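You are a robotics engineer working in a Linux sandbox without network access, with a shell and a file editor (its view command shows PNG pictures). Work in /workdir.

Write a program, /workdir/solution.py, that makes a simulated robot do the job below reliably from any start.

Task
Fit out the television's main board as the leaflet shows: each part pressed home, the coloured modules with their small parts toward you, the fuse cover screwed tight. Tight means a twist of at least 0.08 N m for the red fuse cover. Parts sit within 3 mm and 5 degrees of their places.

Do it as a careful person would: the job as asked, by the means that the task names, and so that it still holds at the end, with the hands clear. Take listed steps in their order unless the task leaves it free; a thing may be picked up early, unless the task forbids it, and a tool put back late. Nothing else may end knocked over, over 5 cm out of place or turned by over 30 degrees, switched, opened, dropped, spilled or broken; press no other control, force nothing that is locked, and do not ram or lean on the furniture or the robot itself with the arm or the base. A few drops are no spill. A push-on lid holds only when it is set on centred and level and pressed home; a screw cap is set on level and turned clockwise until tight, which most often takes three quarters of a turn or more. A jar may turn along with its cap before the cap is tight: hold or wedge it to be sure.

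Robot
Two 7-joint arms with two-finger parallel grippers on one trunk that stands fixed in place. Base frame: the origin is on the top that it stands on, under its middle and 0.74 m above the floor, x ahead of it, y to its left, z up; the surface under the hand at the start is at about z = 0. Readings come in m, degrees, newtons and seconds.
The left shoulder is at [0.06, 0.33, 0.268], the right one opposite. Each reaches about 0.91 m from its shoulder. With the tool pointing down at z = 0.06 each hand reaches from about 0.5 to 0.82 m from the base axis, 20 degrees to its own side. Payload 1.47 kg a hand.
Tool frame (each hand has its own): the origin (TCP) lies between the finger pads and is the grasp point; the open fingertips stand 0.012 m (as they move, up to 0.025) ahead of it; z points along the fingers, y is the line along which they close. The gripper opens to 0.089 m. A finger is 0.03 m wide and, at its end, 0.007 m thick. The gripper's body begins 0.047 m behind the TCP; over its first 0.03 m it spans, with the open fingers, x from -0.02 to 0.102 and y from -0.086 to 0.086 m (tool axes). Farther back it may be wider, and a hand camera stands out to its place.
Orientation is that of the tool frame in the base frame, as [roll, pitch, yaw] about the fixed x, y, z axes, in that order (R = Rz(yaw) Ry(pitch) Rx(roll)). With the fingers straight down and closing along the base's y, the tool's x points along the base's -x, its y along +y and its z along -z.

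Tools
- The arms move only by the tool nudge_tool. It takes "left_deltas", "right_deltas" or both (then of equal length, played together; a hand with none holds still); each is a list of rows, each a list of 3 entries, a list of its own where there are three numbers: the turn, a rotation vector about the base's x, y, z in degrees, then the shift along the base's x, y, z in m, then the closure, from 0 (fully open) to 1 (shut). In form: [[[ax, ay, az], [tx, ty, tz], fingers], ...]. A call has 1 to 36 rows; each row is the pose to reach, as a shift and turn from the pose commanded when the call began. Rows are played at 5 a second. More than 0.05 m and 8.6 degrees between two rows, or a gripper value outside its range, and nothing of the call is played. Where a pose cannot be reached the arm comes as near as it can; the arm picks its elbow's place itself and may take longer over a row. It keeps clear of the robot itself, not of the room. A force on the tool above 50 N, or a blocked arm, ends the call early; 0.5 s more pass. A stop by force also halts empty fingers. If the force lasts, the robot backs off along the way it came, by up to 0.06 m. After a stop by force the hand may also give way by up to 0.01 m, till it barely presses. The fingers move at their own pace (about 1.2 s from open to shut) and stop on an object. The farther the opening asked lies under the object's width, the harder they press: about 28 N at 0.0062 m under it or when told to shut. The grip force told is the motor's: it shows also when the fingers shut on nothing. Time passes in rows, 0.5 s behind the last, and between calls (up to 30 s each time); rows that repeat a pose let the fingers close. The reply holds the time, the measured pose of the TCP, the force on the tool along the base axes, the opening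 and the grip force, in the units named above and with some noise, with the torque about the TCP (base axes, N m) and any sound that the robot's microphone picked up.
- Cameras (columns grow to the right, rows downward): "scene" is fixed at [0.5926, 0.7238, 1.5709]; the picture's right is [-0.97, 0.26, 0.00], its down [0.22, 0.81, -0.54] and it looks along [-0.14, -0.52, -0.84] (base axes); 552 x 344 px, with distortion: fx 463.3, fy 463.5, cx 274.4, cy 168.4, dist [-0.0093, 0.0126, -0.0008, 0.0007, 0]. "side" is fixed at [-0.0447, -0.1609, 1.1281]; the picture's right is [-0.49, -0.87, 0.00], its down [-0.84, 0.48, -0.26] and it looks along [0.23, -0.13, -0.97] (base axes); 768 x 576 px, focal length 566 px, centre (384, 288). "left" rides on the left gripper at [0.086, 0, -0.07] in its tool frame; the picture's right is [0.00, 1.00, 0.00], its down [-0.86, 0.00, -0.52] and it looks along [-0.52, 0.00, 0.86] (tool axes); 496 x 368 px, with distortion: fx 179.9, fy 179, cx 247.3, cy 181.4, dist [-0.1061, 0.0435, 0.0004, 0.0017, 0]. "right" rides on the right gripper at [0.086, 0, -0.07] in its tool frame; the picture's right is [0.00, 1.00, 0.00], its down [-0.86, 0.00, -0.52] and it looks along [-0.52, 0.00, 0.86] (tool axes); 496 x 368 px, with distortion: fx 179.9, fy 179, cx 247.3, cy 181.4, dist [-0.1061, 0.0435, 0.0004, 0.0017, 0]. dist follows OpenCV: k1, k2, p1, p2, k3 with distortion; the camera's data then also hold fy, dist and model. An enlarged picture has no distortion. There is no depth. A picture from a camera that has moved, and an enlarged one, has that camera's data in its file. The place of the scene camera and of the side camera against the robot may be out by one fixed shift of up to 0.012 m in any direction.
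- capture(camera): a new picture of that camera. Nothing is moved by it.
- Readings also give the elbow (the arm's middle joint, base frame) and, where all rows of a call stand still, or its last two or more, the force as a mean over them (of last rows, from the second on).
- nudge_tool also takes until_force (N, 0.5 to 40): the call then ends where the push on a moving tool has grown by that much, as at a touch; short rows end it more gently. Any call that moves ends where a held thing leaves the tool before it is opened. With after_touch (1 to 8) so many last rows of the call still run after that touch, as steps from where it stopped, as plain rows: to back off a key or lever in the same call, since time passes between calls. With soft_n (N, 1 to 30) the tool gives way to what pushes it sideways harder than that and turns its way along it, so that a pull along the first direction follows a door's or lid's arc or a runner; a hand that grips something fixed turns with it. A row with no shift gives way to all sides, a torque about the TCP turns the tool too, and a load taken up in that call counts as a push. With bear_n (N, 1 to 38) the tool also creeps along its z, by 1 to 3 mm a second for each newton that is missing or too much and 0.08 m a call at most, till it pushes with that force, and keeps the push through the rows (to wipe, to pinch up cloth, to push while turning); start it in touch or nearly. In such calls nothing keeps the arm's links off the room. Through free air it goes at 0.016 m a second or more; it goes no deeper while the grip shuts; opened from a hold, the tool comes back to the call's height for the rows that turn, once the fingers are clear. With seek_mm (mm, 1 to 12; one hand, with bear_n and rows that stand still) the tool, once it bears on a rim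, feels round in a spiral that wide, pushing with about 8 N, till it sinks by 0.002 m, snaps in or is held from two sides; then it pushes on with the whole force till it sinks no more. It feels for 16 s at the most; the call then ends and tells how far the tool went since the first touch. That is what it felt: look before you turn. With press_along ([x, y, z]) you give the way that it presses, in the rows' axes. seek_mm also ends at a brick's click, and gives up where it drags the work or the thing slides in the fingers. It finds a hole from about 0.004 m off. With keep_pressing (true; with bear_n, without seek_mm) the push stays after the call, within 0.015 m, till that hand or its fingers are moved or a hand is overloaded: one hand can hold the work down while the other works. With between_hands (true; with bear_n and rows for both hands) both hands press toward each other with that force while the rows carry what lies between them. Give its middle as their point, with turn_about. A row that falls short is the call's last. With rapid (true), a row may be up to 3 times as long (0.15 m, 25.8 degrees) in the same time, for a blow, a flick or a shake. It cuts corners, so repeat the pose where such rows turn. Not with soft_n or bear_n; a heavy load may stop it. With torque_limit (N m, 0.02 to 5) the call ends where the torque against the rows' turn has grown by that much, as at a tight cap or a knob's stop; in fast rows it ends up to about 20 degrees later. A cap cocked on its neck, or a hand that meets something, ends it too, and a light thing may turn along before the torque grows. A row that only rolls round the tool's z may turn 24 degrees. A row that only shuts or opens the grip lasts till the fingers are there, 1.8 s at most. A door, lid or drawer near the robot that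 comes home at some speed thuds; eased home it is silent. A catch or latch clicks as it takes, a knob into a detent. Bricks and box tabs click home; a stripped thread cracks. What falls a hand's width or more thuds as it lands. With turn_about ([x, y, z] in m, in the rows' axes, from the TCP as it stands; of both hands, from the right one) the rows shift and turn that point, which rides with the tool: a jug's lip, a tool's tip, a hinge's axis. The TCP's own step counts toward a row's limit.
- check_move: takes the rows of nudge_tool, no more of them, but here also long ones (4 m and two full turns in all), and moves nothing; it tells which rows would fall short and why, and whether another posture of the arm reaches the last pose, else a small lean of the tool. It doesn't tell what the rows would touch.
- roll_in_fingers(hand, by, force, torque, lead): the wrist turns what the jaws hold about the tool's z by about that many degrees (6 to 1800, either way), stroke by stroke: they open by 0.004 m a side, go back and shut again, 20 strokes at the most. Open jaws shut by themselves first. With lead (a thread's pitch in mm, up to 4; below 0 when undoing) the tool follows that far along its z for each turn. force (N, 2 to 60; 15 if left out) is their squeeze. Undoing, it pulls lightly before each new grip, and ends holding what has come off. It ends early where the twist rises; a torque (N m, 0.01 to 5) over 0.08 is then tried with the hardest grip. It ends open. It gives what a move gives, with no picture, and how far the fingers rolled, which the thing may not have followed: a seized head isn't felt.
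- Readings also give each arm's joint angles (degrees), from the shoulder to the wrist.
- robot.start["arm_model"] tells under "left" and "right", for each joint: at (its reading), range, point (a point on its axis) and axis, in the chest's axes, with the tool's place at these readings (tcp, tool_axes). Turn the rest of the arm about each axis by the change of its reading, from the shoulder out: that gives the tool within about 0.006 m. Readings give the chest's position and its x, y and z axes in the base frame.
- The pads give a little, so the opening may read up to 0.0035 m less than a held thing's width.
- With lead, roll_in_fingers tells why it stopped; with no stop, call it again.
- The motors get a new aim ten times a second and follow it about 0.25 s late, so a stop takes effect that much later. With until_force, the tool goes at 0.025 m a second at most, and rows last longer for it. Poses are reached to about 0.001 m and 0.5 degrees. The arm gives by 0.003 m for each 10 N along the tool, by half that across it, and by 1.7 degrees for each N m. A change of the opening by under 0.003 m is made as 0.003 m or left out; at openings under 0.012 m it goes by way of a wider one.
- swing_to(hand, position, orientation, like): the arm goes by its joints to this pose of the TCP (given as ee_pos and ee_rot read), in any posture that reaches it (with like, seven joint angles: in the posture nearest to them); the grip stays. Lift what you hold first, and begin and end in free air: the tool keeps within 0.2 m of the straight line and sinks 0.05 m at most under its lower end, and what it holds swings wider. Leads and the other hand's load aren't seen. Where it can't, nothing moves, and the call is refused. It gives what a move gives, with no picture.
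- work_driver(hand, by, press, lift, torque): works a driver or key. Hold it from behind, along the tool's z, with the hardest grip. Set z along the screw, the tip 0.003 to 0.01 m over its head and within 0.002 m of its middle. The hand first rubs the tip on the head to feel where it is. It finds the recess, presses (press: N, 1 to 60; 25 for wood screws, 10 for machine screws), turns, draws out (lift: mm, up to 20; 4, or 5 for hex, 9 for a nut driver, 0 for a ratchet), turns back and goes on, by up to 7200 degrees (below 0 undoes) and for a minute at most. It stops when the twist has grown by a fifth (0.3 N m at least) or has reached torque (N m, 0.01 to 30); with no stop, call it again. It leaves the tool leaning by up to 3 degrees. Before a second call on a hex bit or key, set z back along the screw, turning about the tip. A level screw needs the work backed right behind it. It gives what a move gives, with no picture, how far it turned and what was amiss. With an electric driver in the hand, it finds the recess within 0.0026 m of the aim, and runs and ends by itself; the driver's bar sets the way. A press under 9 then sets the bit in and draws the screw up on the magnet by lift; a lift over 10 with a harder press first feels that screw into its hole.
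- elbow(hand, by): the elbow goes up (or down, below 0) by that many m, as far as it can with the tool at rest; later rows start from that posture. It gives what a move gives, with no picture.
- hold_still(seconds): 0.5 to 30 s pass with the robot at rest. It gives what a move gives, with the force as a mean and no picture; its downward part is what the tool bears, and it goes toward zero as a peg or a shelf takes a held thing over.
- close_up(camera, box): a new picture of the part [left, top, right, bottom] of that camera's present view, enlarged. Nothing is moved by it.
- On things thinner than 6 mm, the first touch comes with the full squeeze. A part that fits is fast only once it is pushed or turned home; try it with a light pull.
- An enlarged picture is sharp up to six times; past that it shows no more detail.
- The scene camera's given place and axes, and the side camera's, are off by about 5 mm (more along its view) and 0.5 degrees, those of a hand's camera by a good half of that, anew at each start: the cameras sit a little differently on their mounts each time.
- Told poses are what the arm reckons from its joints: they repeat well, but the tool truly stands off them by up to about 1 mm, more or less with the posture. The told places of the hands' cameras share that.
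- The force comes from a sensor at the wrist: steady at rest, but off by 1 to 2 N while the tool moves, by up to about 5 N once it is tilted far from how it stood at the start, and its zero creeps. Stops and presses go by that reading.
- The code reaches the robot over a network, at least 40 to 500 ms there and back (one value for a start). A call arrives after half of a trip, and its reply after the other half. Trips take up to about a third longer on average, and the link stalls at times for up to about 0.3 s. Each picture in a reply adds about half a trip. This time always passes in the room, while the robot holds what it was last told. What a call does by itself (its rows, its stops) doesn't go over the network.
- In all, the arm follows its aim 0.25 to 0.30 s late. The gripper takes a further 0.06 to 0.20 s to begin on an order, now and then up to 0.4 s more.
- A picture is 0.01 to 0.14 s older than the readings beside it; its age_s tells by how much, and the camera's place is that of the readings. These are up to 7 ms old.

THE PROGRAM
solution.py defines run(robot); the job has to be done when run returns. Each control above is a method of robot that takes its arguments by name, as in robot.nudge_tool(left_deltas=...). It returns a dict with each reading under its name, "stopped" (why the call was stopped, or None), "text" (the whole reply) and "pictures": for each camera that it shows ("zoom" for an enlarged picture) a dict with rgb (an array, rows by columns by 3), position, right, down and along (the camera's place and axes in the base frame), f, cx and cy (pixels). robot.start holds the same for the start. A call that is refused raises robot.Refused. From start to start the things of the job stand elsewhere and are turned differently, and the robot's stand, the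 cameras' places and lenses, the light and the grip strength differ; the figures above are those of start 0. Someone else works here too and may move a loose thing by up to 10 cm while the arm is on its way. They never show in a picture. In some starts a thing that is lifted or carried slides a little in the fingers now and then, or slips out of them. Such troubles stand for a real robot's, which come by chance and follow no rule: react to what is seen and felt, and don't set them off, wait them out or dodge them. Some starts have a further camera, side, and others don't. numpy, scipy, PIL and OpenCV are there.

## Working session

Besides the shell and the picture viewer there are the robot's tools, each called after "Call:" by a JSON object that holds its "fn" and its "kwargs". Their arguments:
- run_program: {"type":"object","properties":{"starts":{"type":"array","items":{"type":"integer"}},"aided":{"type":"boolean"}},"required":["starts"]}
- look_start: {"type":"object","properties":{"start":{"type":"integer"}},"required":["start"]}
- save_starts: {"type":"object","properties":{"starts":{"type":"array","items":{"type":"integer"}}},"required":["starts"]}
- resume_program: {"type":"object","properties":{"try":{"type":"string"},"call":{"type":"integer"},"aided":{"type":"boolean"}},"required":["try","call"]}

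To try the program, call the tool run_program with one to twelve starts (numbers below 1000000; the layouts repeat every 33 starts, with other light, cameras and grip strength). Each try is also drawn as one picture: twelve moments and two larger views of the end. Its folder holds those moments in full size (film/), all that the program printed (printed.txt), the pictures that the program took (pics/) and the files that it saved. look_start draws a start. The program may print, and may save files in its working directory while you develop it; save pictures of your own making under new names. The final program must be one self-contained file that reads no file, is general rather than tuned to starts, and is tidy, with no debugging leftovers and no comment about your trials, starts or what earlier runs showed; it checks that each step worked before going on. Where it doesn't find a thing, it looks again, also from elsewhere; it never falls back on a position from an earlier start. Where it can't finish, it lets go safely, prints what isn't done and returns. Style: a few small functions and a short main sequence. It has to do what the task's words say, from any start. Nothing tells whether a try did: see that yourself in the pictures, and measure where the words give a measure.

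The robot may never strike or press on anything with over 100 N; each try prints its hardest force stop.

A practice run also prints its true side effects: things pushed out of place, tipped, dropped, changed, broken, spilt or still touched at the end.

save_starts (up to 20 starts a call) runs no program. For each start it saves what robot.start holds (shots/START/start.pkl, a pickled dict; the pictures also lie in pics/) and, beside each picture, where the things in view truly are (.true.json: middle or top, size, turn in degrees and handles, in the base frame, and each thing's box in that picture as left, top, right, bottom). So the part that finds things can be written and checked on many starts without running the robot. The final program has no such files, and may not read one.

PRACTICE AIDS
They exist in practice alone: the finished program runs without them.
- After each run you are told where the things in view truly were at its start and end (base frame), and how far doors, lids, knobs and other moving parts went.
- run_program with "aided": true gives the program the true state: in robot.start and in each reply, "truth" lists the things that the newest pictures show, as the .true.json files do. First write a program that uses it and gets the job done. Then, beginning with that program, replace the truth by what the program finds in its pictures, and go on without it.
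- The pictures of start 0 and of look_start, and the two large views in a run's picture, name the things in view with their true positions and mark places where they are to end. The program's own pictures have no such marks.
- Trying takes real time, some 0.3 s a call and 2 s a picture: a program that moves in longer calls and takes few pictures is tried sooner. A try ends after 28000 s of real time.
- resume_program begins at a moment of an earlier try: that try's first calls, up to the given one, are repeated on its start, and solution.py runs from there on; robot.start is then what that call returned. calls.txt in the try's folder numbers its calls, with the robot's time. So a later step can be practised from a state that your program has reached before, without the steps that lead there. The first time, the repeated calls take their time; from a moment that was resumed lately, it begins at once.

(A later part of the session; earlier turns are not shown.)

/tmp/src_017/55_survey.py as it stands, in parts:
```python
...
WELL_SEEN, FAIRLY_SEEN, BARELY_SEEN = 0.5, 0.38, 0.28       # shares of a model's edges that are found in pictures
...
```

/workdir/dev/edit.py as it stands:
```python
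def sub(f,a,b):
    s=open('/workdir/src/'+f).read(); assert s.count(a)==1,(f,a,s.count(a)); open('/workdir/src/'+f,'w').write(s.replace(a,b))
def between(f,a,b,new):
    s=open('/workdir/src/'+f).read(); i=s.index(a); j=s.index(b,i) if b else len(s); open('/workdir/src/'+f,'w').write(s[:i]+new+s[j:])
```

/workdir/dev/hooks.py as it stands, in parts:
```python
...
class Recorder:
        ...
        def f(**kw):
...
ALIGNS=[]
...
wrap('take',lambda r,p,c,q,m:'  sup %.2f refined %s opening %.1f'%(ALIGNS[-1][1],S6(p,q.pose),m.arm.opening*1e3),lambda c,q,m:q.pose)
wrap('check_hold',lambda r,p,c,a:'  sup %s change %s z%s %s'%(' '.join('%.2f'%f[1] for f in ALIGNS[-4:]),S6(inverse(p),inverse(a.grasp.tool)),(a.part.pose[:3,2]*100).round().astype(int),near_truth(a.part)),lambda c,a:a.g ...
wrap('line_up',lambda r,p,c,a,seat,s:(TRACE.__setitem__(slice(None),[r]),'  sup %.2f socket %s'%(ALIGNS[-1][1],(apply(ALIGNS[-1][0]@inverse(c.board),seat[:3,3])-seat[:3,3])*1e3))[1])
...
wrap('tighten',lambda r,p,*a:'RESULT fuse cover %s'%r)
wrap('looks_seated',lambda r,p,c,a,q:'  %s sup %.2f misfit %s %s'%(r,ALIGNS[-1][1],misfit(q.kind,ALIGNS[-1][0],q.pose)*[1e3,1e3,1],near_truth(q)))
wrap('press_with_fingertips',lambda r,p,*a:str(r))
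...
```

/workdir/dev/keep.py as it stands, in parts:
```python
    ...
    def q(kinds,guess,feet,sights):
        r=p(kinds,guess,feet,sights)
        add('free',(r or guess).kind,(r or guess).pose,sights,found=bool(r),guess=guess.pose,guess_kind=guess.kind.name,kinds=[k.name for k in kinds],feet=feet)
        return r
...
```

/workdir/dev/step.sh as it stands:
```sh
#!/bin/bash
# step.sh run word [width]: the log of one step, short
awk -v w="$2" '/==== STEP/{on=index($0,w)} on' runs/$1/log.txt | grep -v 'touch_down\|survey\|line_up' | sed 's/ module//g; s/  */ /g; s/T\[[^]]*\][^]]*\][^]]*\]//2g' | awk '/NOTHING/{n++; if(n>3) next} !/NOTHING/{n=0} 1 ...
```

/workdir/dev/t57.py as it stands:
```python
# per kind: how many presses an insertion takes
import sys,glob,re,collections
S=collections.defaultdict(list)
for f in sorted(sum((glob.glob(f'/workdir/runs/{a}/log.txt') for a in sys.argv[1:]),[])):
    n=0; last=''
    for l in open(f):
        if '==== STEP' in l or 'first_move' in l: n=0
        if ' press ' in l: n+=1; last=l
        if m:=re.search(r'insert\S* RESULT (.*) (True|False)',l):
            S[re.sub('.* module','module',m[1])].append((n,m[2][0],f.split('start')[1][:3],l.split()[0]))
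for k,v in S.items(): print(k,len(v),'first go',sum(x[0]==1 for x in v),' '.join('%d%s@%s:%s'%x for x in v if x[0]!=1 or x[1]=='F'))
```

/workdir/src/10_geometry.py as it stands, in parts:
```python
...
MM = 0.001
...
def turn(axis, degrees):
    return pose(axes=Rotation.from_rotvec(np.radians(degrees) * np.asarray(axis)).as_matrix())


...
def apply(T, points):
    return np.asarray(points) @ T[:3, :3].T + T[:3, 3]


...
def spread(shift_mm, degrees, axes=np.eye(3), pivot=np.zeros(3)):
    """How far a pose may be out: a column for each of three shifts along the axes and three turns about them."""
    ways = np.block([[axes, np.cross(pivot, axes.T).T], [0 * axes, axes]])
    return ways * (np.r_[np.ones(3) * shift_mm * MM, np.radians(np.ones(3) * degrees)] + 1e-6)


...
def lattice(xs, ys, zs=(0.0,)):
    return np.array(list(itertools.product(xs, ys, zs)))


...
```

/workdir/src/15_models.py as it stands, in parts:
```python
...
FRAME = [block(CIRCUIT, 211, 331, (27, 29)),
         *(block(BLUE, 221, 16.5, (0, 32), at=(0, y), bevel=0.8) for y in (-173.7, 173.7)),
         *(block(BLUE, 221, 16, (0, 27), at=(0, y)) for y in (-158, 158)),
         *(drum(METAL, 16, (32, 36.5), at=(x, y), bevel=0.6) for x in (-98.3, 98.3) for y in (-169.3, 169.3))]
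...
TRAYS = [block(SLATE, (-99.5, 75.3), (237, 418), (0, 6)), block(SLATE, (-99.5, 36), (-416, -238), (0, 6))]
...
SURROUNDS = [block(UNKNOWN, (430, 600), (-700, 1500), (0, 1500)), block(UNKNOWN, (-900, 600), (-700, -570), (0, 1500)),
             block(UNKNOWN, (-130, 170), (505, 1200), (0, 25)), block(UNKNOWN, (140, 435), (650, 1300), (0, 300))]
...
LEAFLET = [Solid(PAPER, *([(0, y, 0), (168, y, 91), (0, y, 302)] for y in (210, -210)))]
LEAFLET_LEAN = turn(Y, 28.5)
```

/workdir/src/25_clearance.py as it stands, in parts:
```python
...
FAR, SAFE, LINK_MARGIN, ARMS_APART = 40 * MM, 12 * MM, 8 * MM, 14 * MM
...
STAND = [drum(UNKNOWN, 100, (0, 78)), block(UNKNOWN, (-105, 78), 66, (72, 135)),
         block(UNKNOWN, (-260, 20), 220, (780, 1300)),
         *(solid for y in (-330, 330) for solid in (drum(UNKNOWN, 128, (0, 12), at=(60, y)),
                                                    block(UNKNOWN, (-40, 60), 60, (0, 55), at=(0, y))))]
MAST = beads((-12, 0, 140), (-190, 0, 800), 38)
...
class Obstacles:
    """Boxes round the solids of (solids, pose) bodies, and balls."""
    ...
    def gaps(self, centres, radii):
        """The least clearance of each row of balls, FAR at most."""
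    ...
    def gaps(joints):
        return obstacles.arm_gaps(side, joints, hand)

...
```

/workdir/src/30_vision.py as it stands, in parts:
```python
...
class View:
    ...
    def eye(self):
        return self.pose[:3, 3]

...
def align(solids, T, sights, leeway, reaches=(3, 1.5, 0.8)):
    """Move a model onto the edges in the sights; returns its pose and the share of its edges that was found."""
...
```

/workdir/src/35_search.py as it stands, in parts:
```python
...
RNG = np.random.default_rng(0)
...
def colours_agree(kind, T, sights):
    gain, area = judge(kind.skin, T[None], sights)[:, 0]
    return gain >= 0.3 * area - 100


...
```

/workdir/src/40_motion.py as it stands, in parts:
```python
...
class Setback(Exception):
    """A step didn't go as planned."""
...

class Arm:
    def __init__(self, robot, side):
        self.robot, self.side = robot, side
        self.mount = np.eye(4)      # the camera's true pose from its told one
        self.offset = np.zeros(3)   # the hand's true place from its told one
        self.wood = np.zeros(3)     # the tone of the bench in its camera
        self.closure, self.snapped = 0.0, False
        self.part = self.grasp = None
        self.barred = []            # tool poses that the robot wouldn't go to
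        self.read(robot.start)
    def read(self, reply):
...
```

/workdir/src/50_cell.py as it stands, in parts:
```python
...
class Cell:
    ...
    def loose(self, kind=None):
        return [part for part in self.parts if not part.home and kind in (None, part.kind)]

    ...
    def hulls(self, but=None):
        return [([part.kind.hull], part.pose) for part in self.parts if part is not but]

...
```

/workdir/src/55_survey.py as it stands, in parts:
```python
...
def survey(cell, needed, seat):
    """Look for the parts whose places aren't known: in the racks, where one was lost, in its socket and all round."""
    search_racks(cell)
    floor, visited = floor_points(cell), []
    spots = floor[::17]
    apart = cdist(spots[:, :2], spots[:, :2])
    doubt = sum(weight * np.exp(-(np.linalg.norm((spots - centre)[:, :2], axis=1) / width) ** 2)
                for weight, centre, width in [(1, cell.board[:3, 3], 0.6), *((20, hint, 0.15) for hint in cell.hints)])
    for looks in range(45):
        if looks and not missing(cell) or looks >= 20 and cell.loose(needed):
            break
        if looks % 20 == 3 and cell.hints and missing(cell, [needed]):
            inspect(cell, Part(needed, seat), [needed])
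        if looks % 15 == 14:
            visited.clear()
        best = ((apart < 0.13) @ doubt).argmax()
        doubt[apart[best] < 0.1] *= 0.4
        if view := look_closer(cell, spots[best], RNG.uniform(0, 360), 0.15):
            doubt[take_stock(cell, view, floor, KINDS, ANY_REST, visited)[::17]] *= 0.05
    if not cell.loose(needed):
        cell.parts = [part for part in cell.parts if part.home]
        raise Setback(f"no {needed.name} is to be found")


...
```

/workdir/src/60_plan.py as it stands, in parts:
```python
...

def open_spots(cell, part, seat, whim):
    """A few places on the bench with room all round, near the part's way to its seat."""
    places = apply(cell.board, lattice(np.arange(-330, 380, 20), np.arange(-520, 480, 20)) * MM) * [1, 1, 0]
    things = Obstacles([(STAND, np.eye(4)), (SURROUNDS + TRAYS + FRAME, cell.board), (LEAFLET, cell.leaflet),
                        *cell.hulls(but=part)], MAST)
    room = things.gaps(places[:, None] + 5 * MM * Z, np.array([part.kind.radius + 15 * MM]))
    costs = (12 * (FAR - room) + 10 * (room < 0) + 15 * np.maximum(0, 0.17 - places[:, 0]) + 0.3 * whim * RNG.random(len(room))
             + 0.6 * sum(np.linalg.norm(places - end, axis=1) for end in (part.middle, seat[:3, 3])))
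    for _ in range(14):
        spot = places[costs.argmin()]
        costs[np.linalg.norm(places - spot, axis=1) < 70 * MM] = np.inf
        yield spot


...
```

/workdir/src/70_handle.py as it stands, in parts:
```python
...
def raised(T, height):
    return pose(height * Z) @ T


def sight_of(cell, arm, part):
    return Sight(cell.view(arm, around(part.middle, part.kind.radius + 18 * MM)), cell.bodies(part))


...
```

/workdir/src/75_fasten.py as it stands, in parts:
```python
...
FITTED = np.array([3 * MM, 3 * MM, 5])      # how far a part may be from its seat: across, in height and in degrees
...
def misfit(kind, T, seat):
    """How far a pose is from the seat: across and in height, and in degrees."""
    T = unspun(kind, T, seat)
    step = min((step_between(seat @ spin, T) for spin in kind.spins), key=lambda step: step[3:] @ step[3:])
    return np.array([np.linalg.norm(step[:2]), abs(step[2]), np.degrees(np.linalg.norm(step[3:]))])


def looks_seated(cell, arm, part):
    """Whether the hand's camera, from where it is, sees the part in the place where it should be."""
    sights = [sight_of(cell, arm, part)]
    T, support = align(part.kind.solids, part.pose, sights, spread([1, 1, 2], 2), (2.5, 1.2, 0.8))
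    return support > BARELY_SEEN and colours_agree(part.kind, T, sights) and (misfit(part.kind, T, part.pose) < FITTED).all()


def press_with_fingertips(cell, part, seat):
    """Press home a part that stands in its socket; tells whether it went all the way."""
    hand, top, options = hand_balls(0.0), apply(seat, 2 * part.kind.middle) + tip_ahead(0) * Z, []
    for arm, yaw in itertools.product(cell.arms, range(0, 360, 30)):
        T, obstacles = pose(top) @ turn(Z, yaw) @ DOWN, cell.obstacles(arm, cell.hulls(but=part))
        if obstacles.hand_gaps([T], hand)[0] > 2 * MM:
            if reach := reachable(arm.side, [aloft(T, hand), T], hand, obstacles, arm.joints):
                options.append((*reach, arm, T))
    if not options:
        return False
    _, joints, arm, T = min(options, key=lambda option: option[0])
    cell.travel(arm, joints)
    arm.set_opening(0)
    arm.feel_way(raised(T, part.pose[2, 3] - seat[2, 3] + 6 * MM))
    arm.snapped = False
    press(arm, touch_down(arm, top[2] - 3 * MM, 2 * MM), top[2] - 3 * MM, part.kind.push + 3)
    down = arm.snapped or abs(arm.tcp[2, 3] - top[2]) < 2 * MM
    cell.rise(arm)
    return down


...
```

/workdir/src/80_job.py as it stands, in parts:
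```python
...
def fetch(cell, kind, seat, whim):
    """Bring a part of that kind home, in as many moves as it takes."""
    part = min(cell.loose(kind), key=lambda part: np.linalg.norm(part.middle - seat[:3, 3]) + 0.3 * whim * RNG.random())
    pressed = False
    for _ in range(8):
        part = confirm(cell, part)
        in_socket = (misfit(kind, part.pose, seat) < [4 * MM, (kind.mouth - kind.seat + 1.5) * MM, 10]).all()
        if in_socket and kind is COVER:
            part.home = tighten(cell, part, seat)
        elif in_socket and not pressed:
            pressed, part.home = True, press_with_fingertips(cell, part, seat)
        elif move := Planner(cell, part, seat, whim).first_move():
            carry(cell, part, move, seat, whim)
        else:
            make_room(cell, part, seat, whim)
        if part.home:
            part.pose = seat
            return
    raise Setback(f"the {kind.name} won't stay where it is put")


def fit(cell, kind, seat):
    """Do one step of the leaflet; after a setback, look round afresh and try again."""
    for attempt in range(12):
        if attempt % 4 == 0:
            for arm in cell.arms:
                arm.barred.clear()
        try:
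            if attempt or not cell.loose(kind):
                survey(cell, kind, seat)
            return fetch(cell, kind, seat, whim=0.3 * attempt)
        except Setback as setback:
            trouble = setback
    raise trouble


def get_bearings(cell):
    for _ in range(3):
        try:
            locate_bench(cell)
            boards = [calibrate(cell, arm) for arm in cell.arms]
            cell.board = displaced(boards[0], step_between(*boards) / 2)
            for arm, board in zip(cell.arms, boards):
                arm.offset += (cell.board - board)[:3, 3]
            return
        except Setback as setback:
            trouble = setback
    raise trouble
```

```bash
cd /workdir/dev && export OMP_NUM_THREADS=1 OPENBLAS_NUM_THREADS=1 && cat > /tmp/e.py <<'E'
from edit import *
between('75_fasten.py','def looks_seated','\n\ndef press_with_fingertips','''def looks_seated(cell, arm, part):
    """Whether the hand's camera, from where it is, sees the part in its place rather than perched on a rim."""
    kind, sights = part.kind, [sight_of(cell, arm, part)]
    starts = [part.pose, *(raised(part.pose, 3 * MM) @ turn(axis, 6) for axis in (X, -X, Y, -Y))]
    (T, support), *perched = (align(kind.solids, T, sights, spread([1, 1, 2], 2), (2.5, 1.2, 0.8)) for T in starts)
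    return (support > max(BARELY_SEEN, *(other - 0.2 for _, other in perched))
            and colours_agree(kind, T, sights) and (misfit(kind, T, part.pose) < FITTED).all())
''')
sub('80_job.py','''        in_socket = (misfit(kind, part.pose, seat) < [4 * MM, (kind.mouth - kind.seat + 1.5) * MM, 10]).all()
''','''        in_socket = (misfit(kind, part.pose, seat) < play).all()
''')
sub('80_job.py','''    pressed = False
''','''    play, pressed = [4 * MM, (kind.mouth - kind.seat + 1.5) * MM, 10 if kind.snaps else 4], False
''')
between('80_job.py','def fit(cell','\n\ndef get_bearings','''def fit(cell, kind, seat):
    """Do one step of the leaflet; after a setback, look round afresh and try again."""
    troubles = []
    while len(troubles) < 16 and sum(isinstance(trouble, NotFound) for trouble in troubles) < 4:
        if len(troubles) % 4 == 0:
            for arm in cell.arms:
                arm.barred.clear()
        try:
            if troubles or not cell.loose(kind):
                survey(cell, kind, seat)
            return fetch(cell, kind, seat, whim=0.3 * min(10, len(troubles)))
        except Setback as setback:
            troubles.append(setback)
    raise troubles[-1]
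''')
sub('40_motion.py','''class Arm:
''','''class NotFound(Setback):
    """A search all over the bench didn't turn a part up."""


class Arm:
''')
sub('55_survey.py','raise Setback(f"no {needed.name} is to be found")','raise NotFound(f"no {needed.name} is to be found")')
between('60_plan.py','def open_spots','    for _ in range(14)','''def open_spots(cell, part, seat, whim):
    """A few places on the bench with room all round, near the part's way to its seat and far from nooks it could roll into."""
    places = apply(cell.board, lattice(np.arange(-330, 380, 20), np.arange(-520, 480, 20)) * MM) * [1, 1, 0]
    things = Obstacles([(STAND, np.eye(4)), (SURROUNDS + TRAYS + FRAME, cell.board), (LEAFLET, cell.leaflet),
                        *cell.hulls(but=part)], MAST)
    room = things.gaps(places[:, None] + 5 * MM * Z, np.array([part.kind.radius + 15 * MM]))
    nooks = np.vstack([apply(cell.leaflet, LEAFLET_ENDS), apply(cell.board, CLUTTER)])
    costs = (12 * (FAR - room) + 10 * (room < 0) + 15 * np.maximum(0, 0.17 - places[:, 0])
             + 2.5 * np.maximum(0, 0.24 - cdist(places, nooks).min(1)) + 0.3 * whim * RNG.random(len(room))
             + 0.6 * cdist(places, [part.middle, seat[:3, 3]]).sum(1))
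''')
sub('15_models.py','''LEAFLET_LEAN = turn(Y, 28.5)''','''LEAFLET_LEAN = turn(Y, 28.5)
LEAFLET_ENDS, CLUTTER = lattice([50], (-210, 210), [30]) * MM, lattice((-60, 20, 100), [520]) * MM''')
E
PYTHONPATH=. python3 /tmp/e.py; cd ..; python3 - <<'E'
s=open('/workdir/dev/hooks.py').read()
s=s.replace("""' '.join('%.2f'%f[1] for f in ALIGNS[-4:])""","""'%.2f %.2f'%(ALIGNS[-29][1],max(f[1] for f in ALIGNS[-29:]))""")
s=s.replace("""(r,ALIGNS[-1][1],misfit(q.kind,ALIGNS[-1][0],q.pose)""","""(r,ALIGNS[-5][1],misfit(q.kind,ALIGNS[-5][0],q.pose)""")
open('/workdir/dev/hooks.py','w').write(s)
E
python3 dev/build.py dev/hooks.py dev/keep.py; cat dev/ways.py | head -30; python3 dev/t57.py '027*' | tail -15
```

```text
"""Planner and way finder on the layouts, with the parts where they start or dropped at random: ways.py [d] starts"""
from cover import *
def way(cell,arm,a,b,hand):
    air=cell.airspace(arm)
    for attempt in range(6):
        w=find_way(arm.side,a,b,hand,air,RNG,attempt>1)
        if w: return attempt
    FAILS.append((arm.side,a,b,hand,air)); return None
def test(s):
    global FAILS; FAILS=[]; cell=world(s,0); line=''; t0=time.time(); rng=np.random.default_rng(s)
    for kind,at in STEPS:
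        seat=cell.board@pose(np.r_[at,kind.seat]*MM); part=next((p for p in cell.parts if p.kind is kind and not p.home),None)
        if part is None: part=Part(kind,seat,True); cell.parts.append(part); continue
        if 't' in sys.argv and not kind.thin: part.pose,part.home=seat,True; continue
        if 'd' in sys.argv:
            things=Obstacles(cell.fixtures()+cell.hulls(but=part),MAST)
            for _ in range(200):
                f=rng.random(); p=(part.middle*f+seat[:3,3]*(1-f)+rng.normal(size=3)*.05)*[1,1,0]
                foot=floor_under([(TABLE+TRAYS+FRAME,cell.board)],p[None])[0]
                Ts=resting(kind,foot,LYING[:2] if rng.random()<(.3 if "u" in sys.argv else .8) or kind is FUSE else UPRIGHT*(not kind.thin)+UPSIDE_DOWN+LYING[2:],5); T=Ts[rng.integers(len(Ts))]
                if things.gaps(apply(pose(1*MM*Z)@T,kind.skin.points)[None],np.zeros(len(kind.skin.points)))[0]>0: part.pose=T@(pose(Z*.038)@turn(Y,5*np.sign(T[2,0]))@pose(-Z*.038) if kind is not FUSE and kind.thin else np.eye(4)); break
        where=(part.middle*1e3).round().astype(int).tolist(); rel=(apply(inverse(cell.board),part.middle)*1e3).round().astype(int).tolist(); trail=''
        for a in cell.arms: a.barred.clear()
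        for rounds in range(8):
            m=Planner(cell,part,seat,0.3*(rounds//4)).first_move()
            if m is None: trail+='N'; break
            arm=m.arm
            if way(cell,arm,PARKED,m.take.joints,OPEN_HAND) is None: trail+='t'; arm.barred.append(tool_pose(arm.side,m.take.joints)); continue
            hand=hand_balls(m.grasp.width,apply(inverse(m.grasp.tool),kind.skin.points[::5]))
            if way(cell,arm,m.take.joints,m.put.joints,hand) is None: trail+='p'; arm.barred.append(tool_pose(arm.side,m.put.joints)); continue
module 40 first go 39 3T@434:778
flyback transformer 8 first go 8 
heat sink 17 first go 13 2F@430:795 2F@431:837 2F@431:908 2F@435:817
shield can 16 first go 13 10T@430:1052 5T@434:898 3T@435:977
capacitor 16 first go 15 2T@436:994
tuner 8 first go 7 2T@434:1228
relay 15 first go 15 
fuse 7 first go 7 
fuse cover 7 first go 7 1F@430:1716 1F@432:1440 1F@433:1593 1F@434:1495 1F@435:1494 1F@436:1378 1F@437:1428
power transformer 7 first go 7 
```

```bash
cd /workdir && export OMP_NUM_THREADS=1 OPENBLAS_NUM_THREADS=1 && time timeout 500 python3 dev/ways.py 2 9 10 11 2>&1 | cut -c1-200 | tail
```

```text
2 113s 
9 117s 
11 95s 
10 110s 
real	3m45.073s
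user	6m3.113s
sys	1m0.288s
```

Call:
{"fn": "run_program", "kwargs": {"starts": [438,439,440,441,442,443,444,445]}}

```text
start 438: the program ran to its end; ended at 3306 s after 2009 calls; force stops 0; side effects: none; picture: runs/028_start438/film.png
truly, at the start (base frame, m): long fuse middle [0.187, -0.325, 0.022], turned -90.0 degrees; copper shield can middle [0.394, 0.371, 0.027], turned -27.0 degrees; copper shield can middle [0.387, 0.502, 0.027], turned -118.0 degrees; red plug-in module middle [0.247, 0.342, 0.032], turned -90.0 degrees; yellow plug-in module middle [0.187, 0.428, 0.032], turned -90.0 degrees; blue plug-in module middle [0.307, 0.428, 0.032], turned -90.0 degrees; green plug-in module middle [0.307, 0.342, 0.032], turned -90.0 degrees; white plug-in module middle [0.247, 0.428, 0.032], turned -90.0 degrees; tuner module middle [0.256, 0.514, 0.009], turned 167.0 degrees; orange relay middle [0.225, -0.269, 0.015], turned 122.0 degrees; orange relay middle [0.218, -0.141, 0.009], turned 47.0 degrees; flyback transformer middle [0.397, 0.095, 0.016], turned 72.0 degrees; power transformer middle [0.381, -0.297, 0.018], turned 36.0 degrees; smoothing capacitor middle [0.503, -0.339, 0.012], turned 60.0 degrees; smoothing capacitor middle [0.377, -0.162, 0.012], turned 163.0 degrees; heat sink middle [0.108, 0.063, 0.009], turned 31.0 degrees
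truly, at the end (base frame, m): long fuse middle [0.194, 0.015, 0.046], turned -118.0 degrees; copper shield can middle [0.265, 0.105, 0.055], turned -90.0 degrees; copper shield can middle [0.265, 0.182, 0.055], turned 90.0 degrees; red plug-in module middle [0.332, 0.185, 0.054], turned -90.0 degrees; yellow plug-in module middle [0.332, 0.118, 0.054], turned -90.0 degrees; blue plug-in module middle [0.332, 0.051, 0.054], turned -90.0 degrees; green plug-in module middle [0.265, 0.182, 0.054], turned -90.0 degrees; white plug-in module middle [0.266, 0.105, 0.054], turned -90.0 degrees; tuner module middle [0.194, 0.18, 0.053], turned -90.0 degrees; orange relay middle [0.194, 0.115, 0.047], turned 90.0 degrees; orange relay middle [0.194, 0.068, 0.047], turned 90.0 degrees; flyback transformer middle [0.332, -0.068, 0.059], turned 90.0 degrees; power transformer middle [0.194, -0.058, 0.052], turned 91.0 degrees; smoothing capacitor middle [0.265, -0.07, 0.049], turned 31.0 degrees; smoothing capacitor middle [0.265, -0.018, 0.049], turned -164.0 degrees; heat sink middle [0.332, -0.01, 0.045], turned -90.0 degrees

start 439: the program ran to its end; ended at 3324 s after 1838 calls; force stops 0; side effects: none; picture: runs/028_start439/film.png
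truly, at the start (base frame, m): copper shield can middle [0.519, 0.222, 0.027], turned -69.0 degrees; copper shield can middle [0.153, 0.017, 0.027], turned 3.0 degrees; red plug-in module middle [0.347, 0.142, 0.032], turned -90.0 degrees; yellow plug-in module middle [0.287, 0.228, 0.032], turned -90.0 degrees; blue plug-in module middle [0.407, 0.228, 0.032], turned -90.0 degrees; green plug-in module middle [0.407, 0.142, 0.032], turned -90.0 degrees; white plug-in module middle [0.347, 0.228, 0.032], turned -90.0 degrees; tuner module middle [0.185, -0.21, 0.009], turned 79.0 degrees; orange relay middle [0.427, -0.342, 0.009], turned 177.0 degrees; orange relay middle [0.311, -0.616, 0.009], turned -92.0 degrees; flyback transformer middle [0.463, -0.512, 0.016], turned -148.0 degrees; power transformer middle [0.507, -0.276, 0.018], turned 44.0 degrees; smoothing capacitor middle [0.212, -0.312, 0.012], turned 155.0 degrees; smoothing capacitor middle [0.575, -0.454, 0.012], turned -31.0 degrees; heat sink middle [0.48, -0.379, 0.009], turned 156.0 degrees; heat sink middle [0.429, -0.628, 0.009], turned 66.0 degrees
truly, at the end (base frame, m): copper shield can middle [0.365, -0.018, 0.055], turned -90.0 degrees; copper shield can middle [0.365, -0.095, 0.055], turned -90.0 degrees; red plug-in module middle [0.432, -0.015, 0.054], turned -90.0 degrees; yellow plug-in module middle [0.432, -0.082, 0.054], turned -90.0 degrees; blue plug-in module middle [0.432, -0.149, 0.054], turned -90.0 degrees; green plug-in module middle [0.365, -0.018, 0.054], turned -89.0 degrees; white plug-in module middle [0.365, -0.095, 0.054], turned -90.0 degrees; tuner module middle [0.294, -0.02, 0.053], turned 90.0 degrees; orange relay middle [0.294, -0.085, 0.047], turned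 90.0 degrees; orange relay middle [0.294, -0.132, 0.047], turned 91.0 degrees; flyback transformer middle [0.432, -0.268, 0.059], turned 90.0 degrees; power transformer middle [0.294, -0.258, 0.052], turned 90.0 degrees; smoothing capacitor middle [0.365, -0.218, 0.049], turned -95.0 degrees; smoothing capacitor middle [0.365, -0.27, 0.049], turned 166.0 degrees; heat sink middle [0.432, -0.21, 0.045], turned 90.0 degrees; heat sink middle [0.365, -0.162, 0.045], turned 90.0 degrees

start 440: the program ran to its end; ended at 2640 s after 1571 calls; force stops 0; side effects: none; picture: runs/028_start440/film.png
truly, at the start (base frame, m): long fuse middle [0.287, -0.325, 0.022], turned -90.0 degrees; copper shield can middle [0.134, 0.187, 0.027], turned -54.0 degrees; copper shield can middle [0.513, 0.024, 0.027], turned 156.0 degrees; red plug-in module middle [0.347, 0.342, 0.032], turned -90.0 degrees; yellow plug-in module middle [0.287, 0.428, 0.032], turned -90.0 degrees; blue plug-in module middle [0.407, 0.428, 0.032], turned -90.0 degrees; green plug-in module middle [0.407, 0.342, 0.032], turned -90.0 degrees; white plug-in module middle [0.347, 0.428, 0.032], turned -90.0 degrees; tuner module middle [0.208, 0.094, 0.009], turned 121.0 degrees; orange relay middle [0.337, -0.159, 0.009], turned 103.0 degrees; orange relay middle [0.195, -0.111, 0.009], turned 27.0 degrees; flyback transformer middle [0.256, -0.154, 0.016], turned 1.0 degrees; power transformer middle [0.197, -0.408, 0.018], turned -152.0 degrees; smoothing capacitor middle [0.584, -0.236, 0.012], turned 36.0 degrees; smoothing capacitor middle [0.22, -0.014, 0.012], turned -154.0 degrees; heat sink middle [0.463, -0.348, 0.009], turned 90.0 degrees
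truly, at the end (base frame, m): copper shield can middle [0.365, 0.182, 0.055], turned -90.0 degrees; copper shield can middle [0.365, 0.105, 0.055], turned 90.0 degrees; red plug-in module middle [0.432, 0.185, 0.055], turned -91.0 degrees; yellow plug-in module middle [0.432, 0.118, 0.054], turned -90.0 degrees; blue plug-in module middle [0.433, 0.051, 0.054], turned -91.0 degrees; green plug-in module middle [0.365, 0.182, 0.054], turned -90.0 degrees; white plug-in module middle [0.365, 0.105, 0.054], turned -90.0 degrees; tuner module middle [0.294, 0.18, 0.053], turned -91.0 degrees; orange relay middle [0.294, 0.068, 0.047], turned -90.0 degrees; orange relay middle [0.294, 0.115, 0.047], turned -90.0 degrees; flyback transformer middle [0.432, -0.068, 0.059], turned -90.0 degrees; power transformer middle [0.294, -0.058, 0.052], turned 90.0 degrees; smoothing capacitor middle [0.365, -0.07, 0.049], turned 29.0 degrees; smoothing capacitor middle [0.365, -0.018, 0.049], turned 62.0 degrees; heat sink middle [0.365, 0.038, 0.045], turned 90.0 degrees; heat sink middle [0.432, -0.01, 0.045], turned -90.0 degrees

start 441: the program ran to its end; ended at 2540 s after 1532 calls; force stops 0; side effects: none; picture: runs/028_start441/film.png
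truly, at the start (base frame, m): copper shield can middle [0.444, -0.1, 0.027], turned -49.0 degrees; copper shield can middle [0.439, 0.11, 0.027], turned 140.0 degrees; red plug-in module middle [0.297, 0.092, 0.032], turned -90.0 degrees; yellow plug-in module middle [0.237, 0.178, 0.032], turned -90.0 degrees; blue plug-in module middle [0.357, 0.178, 0.032], turned -90.0 degrees; green plug-in module middle [0.357, 0.092, 0.032], turned -90.0 degrees; white plug-in module middle [0.297, 0.178, 0.032], turned -90.0 degrees; tuner module middle [0.545, 0.16, 0.009], turned 12.0 degrees; orange relay middle [0.394, -0.45, 0.009], turned 132.0 degrees; orange relay middle [0.2, -0.392, 0.009], turned -81.0 degrees; flyback transformer middle [0.454, -0.234, 0.016], turned -59.0 degrees; power transformer middle [0.155, -0.491, 0.018], turned 142.0 degrees; smoothing capacitor middle [0.453, -0.456, 0.012], turned -89.0 degrees; smoothing capacitor middle [0.232, -0.635, 0.013], turned -85.0 degrees; heat sink middle [0.502, -0.615, 0.009], turned -176.0 degrees; heat sink middle [0.051, -0.587, 0.009], turned 146.0 degrees
truly, at the end (base frame, m): copper shield can middle [0.315, -0.145, 0.055], turned -90.0 degrees; copper shield can middle [0.315, -0.068, 0.055], turned 90.0 degrees; red plug-in module middle [0.382, -0.065, 0.054], turned -90.0 degrees; yellow plug-in module middle [0.382, -0.132, 0.054], turned -90.0 degrees; blue plug-in module middle [0.382, -0.199, 0.054], turned -91.0 degrees; green plug-in module middle [0.315, -0.068, 0.054], turned -90.0 degrees; white plug-in module middle [0.315, -0.144, 0.055], turned -90.0 degrees; tuner module middle [0.244, -0.07, 0.053], turned 90.0 degrees; orange relay middle [0.244, -0.182, 0.047], turned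 90.0 degrees; orange relay middle [0.244, -0.134, 0.047], turned -90.0 degrees; flyback transformer middle [0.382, -0.318, 0.059], turned -90.0 degrees; power transformer middle [0.244, -0.308, 0.052], turned -90.0 degrees; smoothing capacitor middle [0.315, -0.268, 0.049], turned 43.0 degrees; smoothing capacitor middle [0.315, -0.32, 0.049], turned -58.0 degrees; heat sink middle [0.382, -0.26, 0.045], turned 90.0 degrees; heat sink middle [0.315, -0.212, 0.045], turned -90.0 degrees

start 442: the program ran to its end; ended at 2944 s after 1667 calls; force stops 0; side effects: none; picture: runs/028_start442/film.png
truly, at the start (base frame, m): long fuse middle [0.287, -0.375, 0.022], turned -90.0 degrees; copper shield can middle [0.507, 0.128, 0.027], turned 151.0 degrees; copper shield can middle [0.166, 0.367, 0.027], turned -42.0 degrees; red plug-in module middle [0.347, 0.292, 0.032], turned -90.0 degrees; yellow plug-in module middle [0.287, 0.378, 0.032], turned -90.0 degrees; blue plug-in module middle [0.407, 0.378, 0.032], turned -90.0 degrees; green plug-in module middle [0.407, 0.292, 0.032], turned -90.0 degrees; white plug-in module middle [0.347, 0.378, 0.032], turned -90.0 degrees; tuner module middle [0.492, 0.358, 0.009], turned 166.0 degrees; orange relay middle [0.502, -0.12, 0.009], turned -104.0 degrees; orange relay middle [0.519, -0.184, 0.009], turned 52.0 degrees; flyback transformer middle [0.456, -0.323, 0.016], turned 94.0 degrees; power transformer middle [0.352, -0.421, 0.022], turned 34.0 degrees; smoothing capacitor middle [0.494, 0.003, 0.012], turned -39.0 degrees; smoothing capacitor middle [0.623, -0.282, 0.012], turned 2.0 degrees; heat sink middle [0.531, -0.059, 0.009], turned -81.0 degrees
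truly, at the end (base frame, m): copper shield can middle [0.365, 0.055, 0.055], turned -90.0 degrees; copper shield can middle [0.365, 0.132, 0.055], turned -90.0 degrees; red plug-in module middle [0.432, 0.135, 0.054], turned -90.0 degrees; yellow plug-in module middle [0.432, 0.068, 0.054], turned -90.0 degrees; blue plug-in module middle [0.432, 0.001, 0.054], turned -90.0 degrees; green plug-in module middle [0.365, 0.132, 0.054], turned -90.0 degrees; white plug-in module middle [0.365, 0.055, 0.054], turned -90.0 degrees; tuner module middle [0.294, 0.13, 0.053], turned -90.0 degrees; orange relay middle [0.294, 0.065, 0.047], turned 90.0 degrees; orange relay middle [0.294, 0.018, 0.047], turned -90.0 degrees; flyback transformer middle [0.432, -0.118, 0.059], turned -90.0 degrees; power transformer middle [0.294, -0.108, 0.052], turned 90.0 degrees; smoothing capacitor middle [0.365, -0.068, 0.049], turned -152.0 degrees; smoothing capacitor middle [0.365, -0.12, 0.049], turned 36.0 degrees; heat sink middle [0.365, -0.012, 0.045], turned 90.0 degrees; heat sink middle [0.432, -0.06, 0.045], turned -91.0 degrees

start 443: the program ran to its end; ended at 3117 s after 1530 calls; force stops 0; side effects: none; picture: runs/028_start443/film.png
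truly, at the start (base frame, m): long fuse middle [0.287, -0.425, 0.022], turned -90.0 degrees; copper shield can middle [0.55, 0.289, 0.027], turned 101.0 degrees; copper shield can middle [0.229, 0.209, 0.027], turned -143.0 degrees; red plug-in module middle [0.347, 0.242, 0.032], turned -90.0 degrees; yellow plug-in module middle [0.287, 0.328, 0.032], turned -90.0 degrees; blue plug-in module middle [0.407, 0.328, 0.032], turned -90.0 degrees; green plug-in module middle [0.407, 0.242, 0.032], turned -90.0 degrees; white plug-in module middle [0.347, 0.328, 0.032], turned -90.0 degrees; tuner module middle [0.507, 0.163, 0.009], turned 173.0 degrees; orange relay middle [0.543, -0.344, 0.009], turned 80.0 degrees; orange relay middle [0.2, -0.208, 0.009], turned -6.0 degrees; flyback transformer middle [0.187, -0.013, 0.016], turned 60.0 degrees; power transformer middle [0.639, -0.328, 0.018], turned 84.0 degrees; smoothing capacitor middle [0.504, -0.254, 0.012], turned 134.0 degrees; smoothing capacitor middle [0.54, -0.194, 0.012], turned -116.0 degrees; heat sink middle [0.169, -0.325, 0.009], turned -135.0 degrees
truly, at the end (base frame, m): long fuse middle [0.294, -0.085, 0.046], turned -31.0 degrees; copper shield can middle [0.365, 0.082, 0.055], turned 90.0 degrees; copper shield can middle [0.365, 0.006, 0.055], turned -90.0 degrees; red plug-in module middle [0.432, 0.085, 0.054], turned -90.0 degrees; yellow plug-in module middle [0.432, 0.018, 0.054], turned -90.0 degrees; blue plug-in module middle [0.432, -0.049, 0.054], turned -90.0 degrees; green plug-in module middle [0.365, 0.082, 0.054], turned -91.0 degrees; white plug-in module middle [0.365, 0.005, 0.054], turned -90.0 degrees; tuner module middle [0.294, 0.08, 0.053], turned -90.0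 degrees; orange relay middle [0.294, -0.032, 0.047], turned 90.0 degrees; orange relay middle [0.294, 0.015, 0.048], turned 90.0 degrees; flyback transformer middle [0.433, -0.168, 0.059], turned 90.0 degrees; power transformer middle [0.294, -0.158, 0.052], turned 90.0 degrees; smoothing capacitor middle [0.365, -0.17, 0.049], turned 33.0 degrees; smoothing capacitor middle [0.365, -0.118, 0.049], turned -150.0 degrees; heat sink middle [0.365, -0.062, 0.045], turned 90.0 degrees

start 444: the program ran to its end; ended at 1194 s after 739 calls; force stops 0; side effects: none; picture: runs/028_start444/film.png
truly, at the start (base frame, m): long fuse middle [0.287, -0.325, 0.022], turned -90.0 degrees; copper shield can middle [0.637, 0.424, 0.027], turned 64.0 degrees; copper shield can middle [0.529, 0.516, 0.027], turned 144.0 degrees; red plug-in module middle [0.347, 0.342, 0.032], turned -90.0 degrees; yellow plug-in module middle [0.287, 0.428, 0.032], turned -90.0 degrees; blue plug-in module middle [0.407, 0.428, 0.032], turned -90.0 degrees; green plug-in module middle [0.407, 0.342, 0.032], turned -90.0 degrees; white plug-in module middle [0.347, 0.428, 0.032], turned -90.0 degrees; tuner module middle [0.314, 0.333, 0.03], turned -90.0 degrees; orange relay middle [0.135, 0.0, 0.009], turned 26.0 degrees; orange relay middle [0.154, -0.267, 0.009], turned 32.0 degrees; flyback transformer middle [0.527, -0.067, 0.016], turned 135.0 degrees; power transformer middle [0.218, 0.093, 0.018], turned 149.0 degrees; smoothing capacitor middle [0.41, -0.469, 0.012], turned -53.0 degrees; smoothing capacitor middle [0.39, -0.415, 0.012], turned 99.0 degrees; heat sink middle [0.152, -0.11, 0.009], turned 141.0 degrees
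truly, at the end (base frame, m): copper shield can middle [0.637, 0.424, 0.027], turned 64.0 degrees; copper shield can middle [0.529, 0.516, 0.027], turned 144.0 degrees; red plug-in module middle [0.432, 0.185, 0.054], turned -90.0 degrees; yellow plug-in module middle [0.432, 0.118, 0.054], turned -90.0 degrees; blue plug-in module middle [0.432, 0.051, 0.054], turned -90.0 degrees; green plug-in module middle [0.407, 0.342, 0.032], turned -90.0 degrees; white plug-in module middle [0.347, 0.428, 0.032], turned -90.0 degrees; tuner module middle [0.314, 0.333, 0.03], turned -90.0 degrees; orange relay middle [0.135, 0.0, 0.009], turned 26.0 degrees; orange relay middle [0.154, -0.267, 0.009], turned 32.0 degrees; flyback transformer middle [0.515, -0.494, 0.016], turned -93.0 degrees; power transformer middle [0.218, 0.093, 0.018], turned 149.0 degrees; smoothing capacitor middle [0.511, -0.362, 0.012], turned 10.0 degrees; smoothing capacitor middle [0.39, -0.415, 0.012], turned 99.0 degrees; heat sink middle [0.152, -0.11, 0.009], turned 141.0 degrees; heat sink middle [0.511, 0.11, 0.009], turned 65.0 degrees
Stopped: the flyback transformer can't be got at. Not fitted: flyback transformer, heat sink, heat sink, white module, green module, shield can, shield can, capacitor, capacitor, tuner, relay, relay, fuse, fuse cover, power transformer.

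start 445: the program ran to its end; ended at 3465 s after 1812 calls; force stops 0; side effects: none; picture: runs/028_start445/film.png
truly, at the start (base frame, m): long fuse middle [0.287, -0.325, 0.022], turned -90.0 degrees; copper shield can middle [0.464, 0.287, 0.027], turned 130.0 degrees; copper shield can middle [0.554, 0.453, 0.027], turned 49.0 degrees; red plug-in module middle [0.347, 0.342, 0.032], turned -90.0 degrees; yellow plug-in module middle [0.287, 0.428, 0.032], turned -90.0 degrees; blue plug-in module middle [0.407, 0.428, 0.032], turned -90.0 degrees; green plug-in module middle [0.407, 0.342, 0.032], turned -90.0 degrees; white plug-in module middle [0.347, 0.428, 0.032], turned -90.0 degrees; tuner module middle [0.15, 0.227, 0.009], turned -138.0 degrees; orange relay middle [0.501, 0.008, 0.009], turned -157.0 degrees; orange relay middle [0.204, 0.065, 0.009], turned 124.0 degrees; flyback transformer middle [0.529, -0.155, 0.016], turned 35.0 degrees; power transformer middle [0.188, -0.351, 0.018], turned 166.0 degrees; smoothing capacitor middle [0.501, 0.145, 0.012], turned -55.0 degrees; smoothing capacitor middle [0.636, -0.254, 0.012], turned -176.0 degrees; heat sink middle [0.46, -0.246, 0.009], turned -123.0 degrees
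truly, at the end (base frame, m): long fuse middle [0.294, 0.015, 0.046], turned -58.0 degrees; copper shield can middle [0.365, 0.105, 0.055], turned 90.0 degrees; copper shield can middle [0.365, 0.182, 0.055], turned 90.0 degrees; red plug-in module middle [0.432, 0.186, 0.054], turned -90.0 degrees; yellow plug-in module middle [0.432, 0.118, 0.054], turned -90.0 degrees; blue plug-in module middle [0.432, 0.051, 0.054], turned -90.0 degrees; green plug-in module middle [0.365, 0.182, 0.054], turned -90.0 degrees; white plug-in module middle [0.365, 0.104, 0.054], turned -90.0 degrees; tuner module middle [0.294, 0.18, 0.053], turned 90.0 degrees; orange relay middle [0.294, 0.068, 0.047], turned -90.0 degrees; orange relay middle [0.294, 0.115, 0.047], turned -90.0 degrees; flyback transformer middle [0.432, -0.068, 0.059], turned 89.0 degrees; power transformer middle [0.294, -0.058, 0.052], turned -90.0 degrees; smoothing capacitor middle [0.365, -0.018, 0.049], turned -119.0 degrees; smoothing capacitor middle [0.365, -0.07, 0.049], turned 59.0 degrees; heat sink middle [0.432, -0.01, 0.045], turned 90.0 degrees
```

```bash
cd /workdir && dev/step.sh 028_start444 flyback 170 | head -70
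```

```text
 413 648 ==== STEP 3 flyback transformer
 421 659 inspect(3s) flyback t [527 -67 16] -> [527.1 -67.6 15.2] z[71 71 1] y[-71 71 -1] (fly:0.51 fly*:0.51)
 421 659 first_move(2s) left stopovers 2 cost 1.7 lean 15/15 w 46.0 open 60/60 tool [-17.4 0. 32.5] to [ 544.6 -306.9 16.1]
 430 680 take sup 0.61 refined [0.6 0.8 0.3 0.4 0.3 0.4] opening 46.0
 434 689 check_hold sup 0.49 0.52 change [ 0.2 0.9 -0.3 0. -0.2 -0.3] z[-50 86 0] 
 453 723 inspect(2s) flyback t [ 530 -281 16] -> [ 530.5 -281.7 16.3] z[-49 87 1] y[-87 -49 0] (fly:0.61)
 453 723 first_move right stopovers 1 cost 2.0 lean 30/60 w 46.0 open 60/60 tool [-15.4 0. 36.7] to [ 489.6 -340.9 0. ]
 463 743 take sup 0.73 refined [ 0.2 -0.1 0. -0. -0.3 0.1] opening 46.0
 468 754 . swing_to stopped (right hand): the held thing left the tool; the commanded pose is n ['heard: thud']
 468 754 SETBACK the flyback transformer slipped out of the fingers
 468 754 FORGET flyback transformer [ 531. -282. 16.] carry
 479 771 inspect(2s) flyback t [ 516 -497 16] -> [ 515.4 -494.8 16.5] z[100 -6 2] y[ 6 100 1] (fly:0.37 fly*:0.37)
 490 788 inspect(3s) flyback t [ 515 -495 16] -> [ 515.3 -494.7 16.8] z[100 -7 1] y[ 7 100 1] (fly:0.36 fly*:0.36)
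 490 788 first_move NONE
 503 812 inspect(2s) capacitor [ 410 -470 13] -> [ 409.7 -469.8 12.9] z[-80 -61 2] y[-61 80 0] (cap:0.59)
 503 812 first_move right stopovers 3 cost 1.6 lean 15/15 w 44.0 open 58/58 tool [19.9 2.9 16.8] to [ 517.7 -341.6 12.3]
 512 838 take sup 0.68 refined [ 0.4 -0.1 0.3 -0.3 0.3 -0.8] opening 24.9
 515 845 check_hold sup 0.07 0.16 change [-0.1 -0. -0.2 -0.6 1. 0.3] z[-39 -92 0] 
 532 876 inspect capacitor [ 510 -361 13] -> [ 510.9 -363.2 13.1] z[ 17 -99 1] y[-99 -17 0] (cap:0.66)
 541 887 inspect(3s) flyback t [ 515 -495 17] -> [ 515.3 -495. 16.1] z[100 -8 0] y[ -8 -100 -1] (fly:0.34 fly*:0.35)
 541 887 first_move NONE
 541 887 SETBACK the flyback transformer can't be got at
 555 909 inspect(3s) flyback t [ 515 -495 16] -> [ 515.3 -494.5 16.7] z[100 -8 1] y[ -8 -100 -1] (fly:0.34 fly*:0.34)
 555 909 first_move NONE
 555 909 SETBACK the flyback transformer can't be got at
 569 930 inspect(3s) flyback t [ 515 -495 17] -> [ 515.3 -494.9 16.6] z[100 -7 1] y[ -7 -100 0] (fly:0.37 fly*:0.37)
 569 930 first_move NONE
 569 930 SETBACK the flyback transformer can't be got at
 582 949 inspect(2s) flyback t [ 515 -495 17] -> [ 515.3 -494.7 16.8] z[100 -8 1] y[ 8 100 2] (fly:0.33 fly*:0.33)
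 582 949 first_move NONE
 582 949 SETBACK the flyback transformer can't be got at
 595 968 inspect(2s) flyback t [ 515 -495 17] -> [ 515.2 -494.9 16.8] z[100 -7 1] y[ 7 100 0] (fly:0.36 fly*:0.36)
 595 968 first_move NONE
 595 968 SETBACK the flyback transformer can't be got at
 608 987 inspect(3s) flyback t [ 515 -495 17] -> [ 515.2 -494.9 16.9] z[100 -7 1] y[ 7 100 0] (fly:0.35 fly*:0.35)
 608 987 first_move NONE
 608 987 SETBACK the flyback transformer can't be got at
 621 1006 inspect(2s) flyback t [ 515 -495 17] -> [ 515.3 -494.9 16.6] z[100 -7 1] y[ -7 -100 -1] (fly:0.32 fly*:0.32)
 621 1006 first_move NONE
 621 1006 SETBACK the flyback transformer can't be got at
 634 1025 inspect(3s) flyback t [ 515 -495 17] -> [ 515.1 -495. 16.7] z[100 -7 1] y[ -7 -100 0] (fly:0.35 fly*:0.36)
 634 1025 first_move NONE
 634 1025 SETBACK the flyback transformer can't be got at
 650 1051 inspect(2s) flyback t [ 515 -495 17] -> [ 515.3 -494.7 16.6] z[100 -7 1] y[ -7 -100 0] (fly:0.37 fly*:0.37)
 650 1051 first_move NONE
 650 1051 SETBACK the flyback transformer can't be got at
 663 1070 inspect(3s) flyback t [ 515 -495 17] -> [ 515.2 -494.9 16.5] z[100 -7 1] y[ -7 -100 0] (fly:0.36 fly*:0.36)
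 663 1070 first_move NONE
 663 1070 SETBACK the flyback transformer can't be got at
 677 1094 inspect(2s) flyback t [ 515 -495 17] -> [ 515.4 -494.8 16.8] z[100 -7 1] y[ -7 -100 0] (fly:0.36 fly*:0.35)
 677 1094 first_move NONE
 677 1094 SETBACK the flyback transformer can't be got at
 690 1113 inspect(2s) flyback t [ 515 -495 17] -> [ 515.5 -495. 16.5] z[100 -7 1] y[ -7 -100 0] (fly:0.35 fly*:0.35)
 690 1113 first_move NONE
 690 1113 SETBACK the flyback transformer can't be got at
 708 1142 inspect(3s) flyback t [ 515 -495 16] -> [ 515.2 -494.9 16.5] z[100 -8 1] y[ 8 100 1] (fly:0.35 fly*:0.38)
 708 1142 first_move NONE
 708 1142 SETBACK the flyback transformer can't be got at
 722 1164 inspect(3s) flyback t [ 515 -495 16] -> [ 515.5 -494.8 16.5] z[100 -7 1] y[ 7 100 1] (fly:0.36 fly*:0.38)
 722 1164 first_move NONE
 722 1164 SETBACK the flyback transformer can't be got at
 736 1187 inspect(2s) flyback t [ 515 -495 16] -> [ 515.3 -495.2 16.6] z[100 -5 1] y[ 5 93 -35] (fly:0.54)
 736 1187 first_move NONE
 736 1187 SETBACK the flyback transformer can't be got at
 739 1194 END wall 933 cpu 162
```

```bash
cd /workdir && for s in 438 439 440 441 442 443 445; do echo "== $s $(grep -c 'RESULT' runs/028_start$s/log.txt) $(grep 'tighten' runs/028_start$s/log.txt | cut -c12-) $(grep END runs/028_start$s/log.txt)"; grep -E 'SETBACK|RESULT.*False|fingertips|NONE|REFUSED' runs/028_start$s/log.txt | grep -v 'fuse cover False' | cut -c1-130; done; python3 dev/t57.py '028*'
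```

```text
== 438 20 tighten(6s) RESULT fuse cover True 2009  3306 END wall 2830 cpu 333
 678   958 insert(6s) RESULT yellow module False
1618  2586 SETBACK the relay slipped out of the fingers
== 439 19 tighten(5s) RESULT fuse cover True 1838  3324 END wall 2790 cpu 385
 522   844 SETBACK the heat sink isn't where it was
 634  1041 SETBACK the heat sink slipped out of the fingers
1032  1777 SETBACK the capacitor slipped out of the fingers
1245  2166 SETBACK the relay slipped out of the fingers
== 440 19 tighten(5s) RESULT fuse cover True 1571  2640 END wall 2183 cpu 280
 554   864 SETBACK the heat sink isn't where it was
== 441 19 tighten(6s) RESULT fuse cover True 1532  2540 END wall 2083 cpu 299
== 442 19 tighten(5s) RESULT fuse cover True 1667  2944 END wall 2476 cpu 340
 428   682 SETBACK the flyback transformer isn't where it was
 542   879 SETBACK the heat sink slipped out of the fingers
 720  1188 SETBACK the heat sink slipped out of the fingers
== 443 19 tighten(6s) RESULT fuse cover True 1530  3117 END wall 2425 cpu 324
 464   854 SETBACK the right arm didn't arrive: None
 548  1022 SETBACK the left hand fell short
== 445 19 tighten(5s) RESULT fuse cover True 1812  3465 END wall 2795 cpu 350
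1455  2712 SETBACK the relay slipped out of the fingers
module 39 first go 36 27F@438:678 3T@441:785 5T@445:762
flyback transformer 7 first go 7 
heat sink 14 first go 13 2T@438:1076
shield can 14 first go 13 12T@445:919
capacitor 14 first go 14 
tuner 7 first go 7 
relay 14 first go 14 
fuse 7 first go 5 2T@438:1875 3T@439:1629
fuse cover 7 first go 7 1F@438:1906 1F@439:1693 1F@440:1417 1F@441:1424 1F@442:1538 1F@443:1424 1F@445:1664
power transformer 7 first go 7 
```

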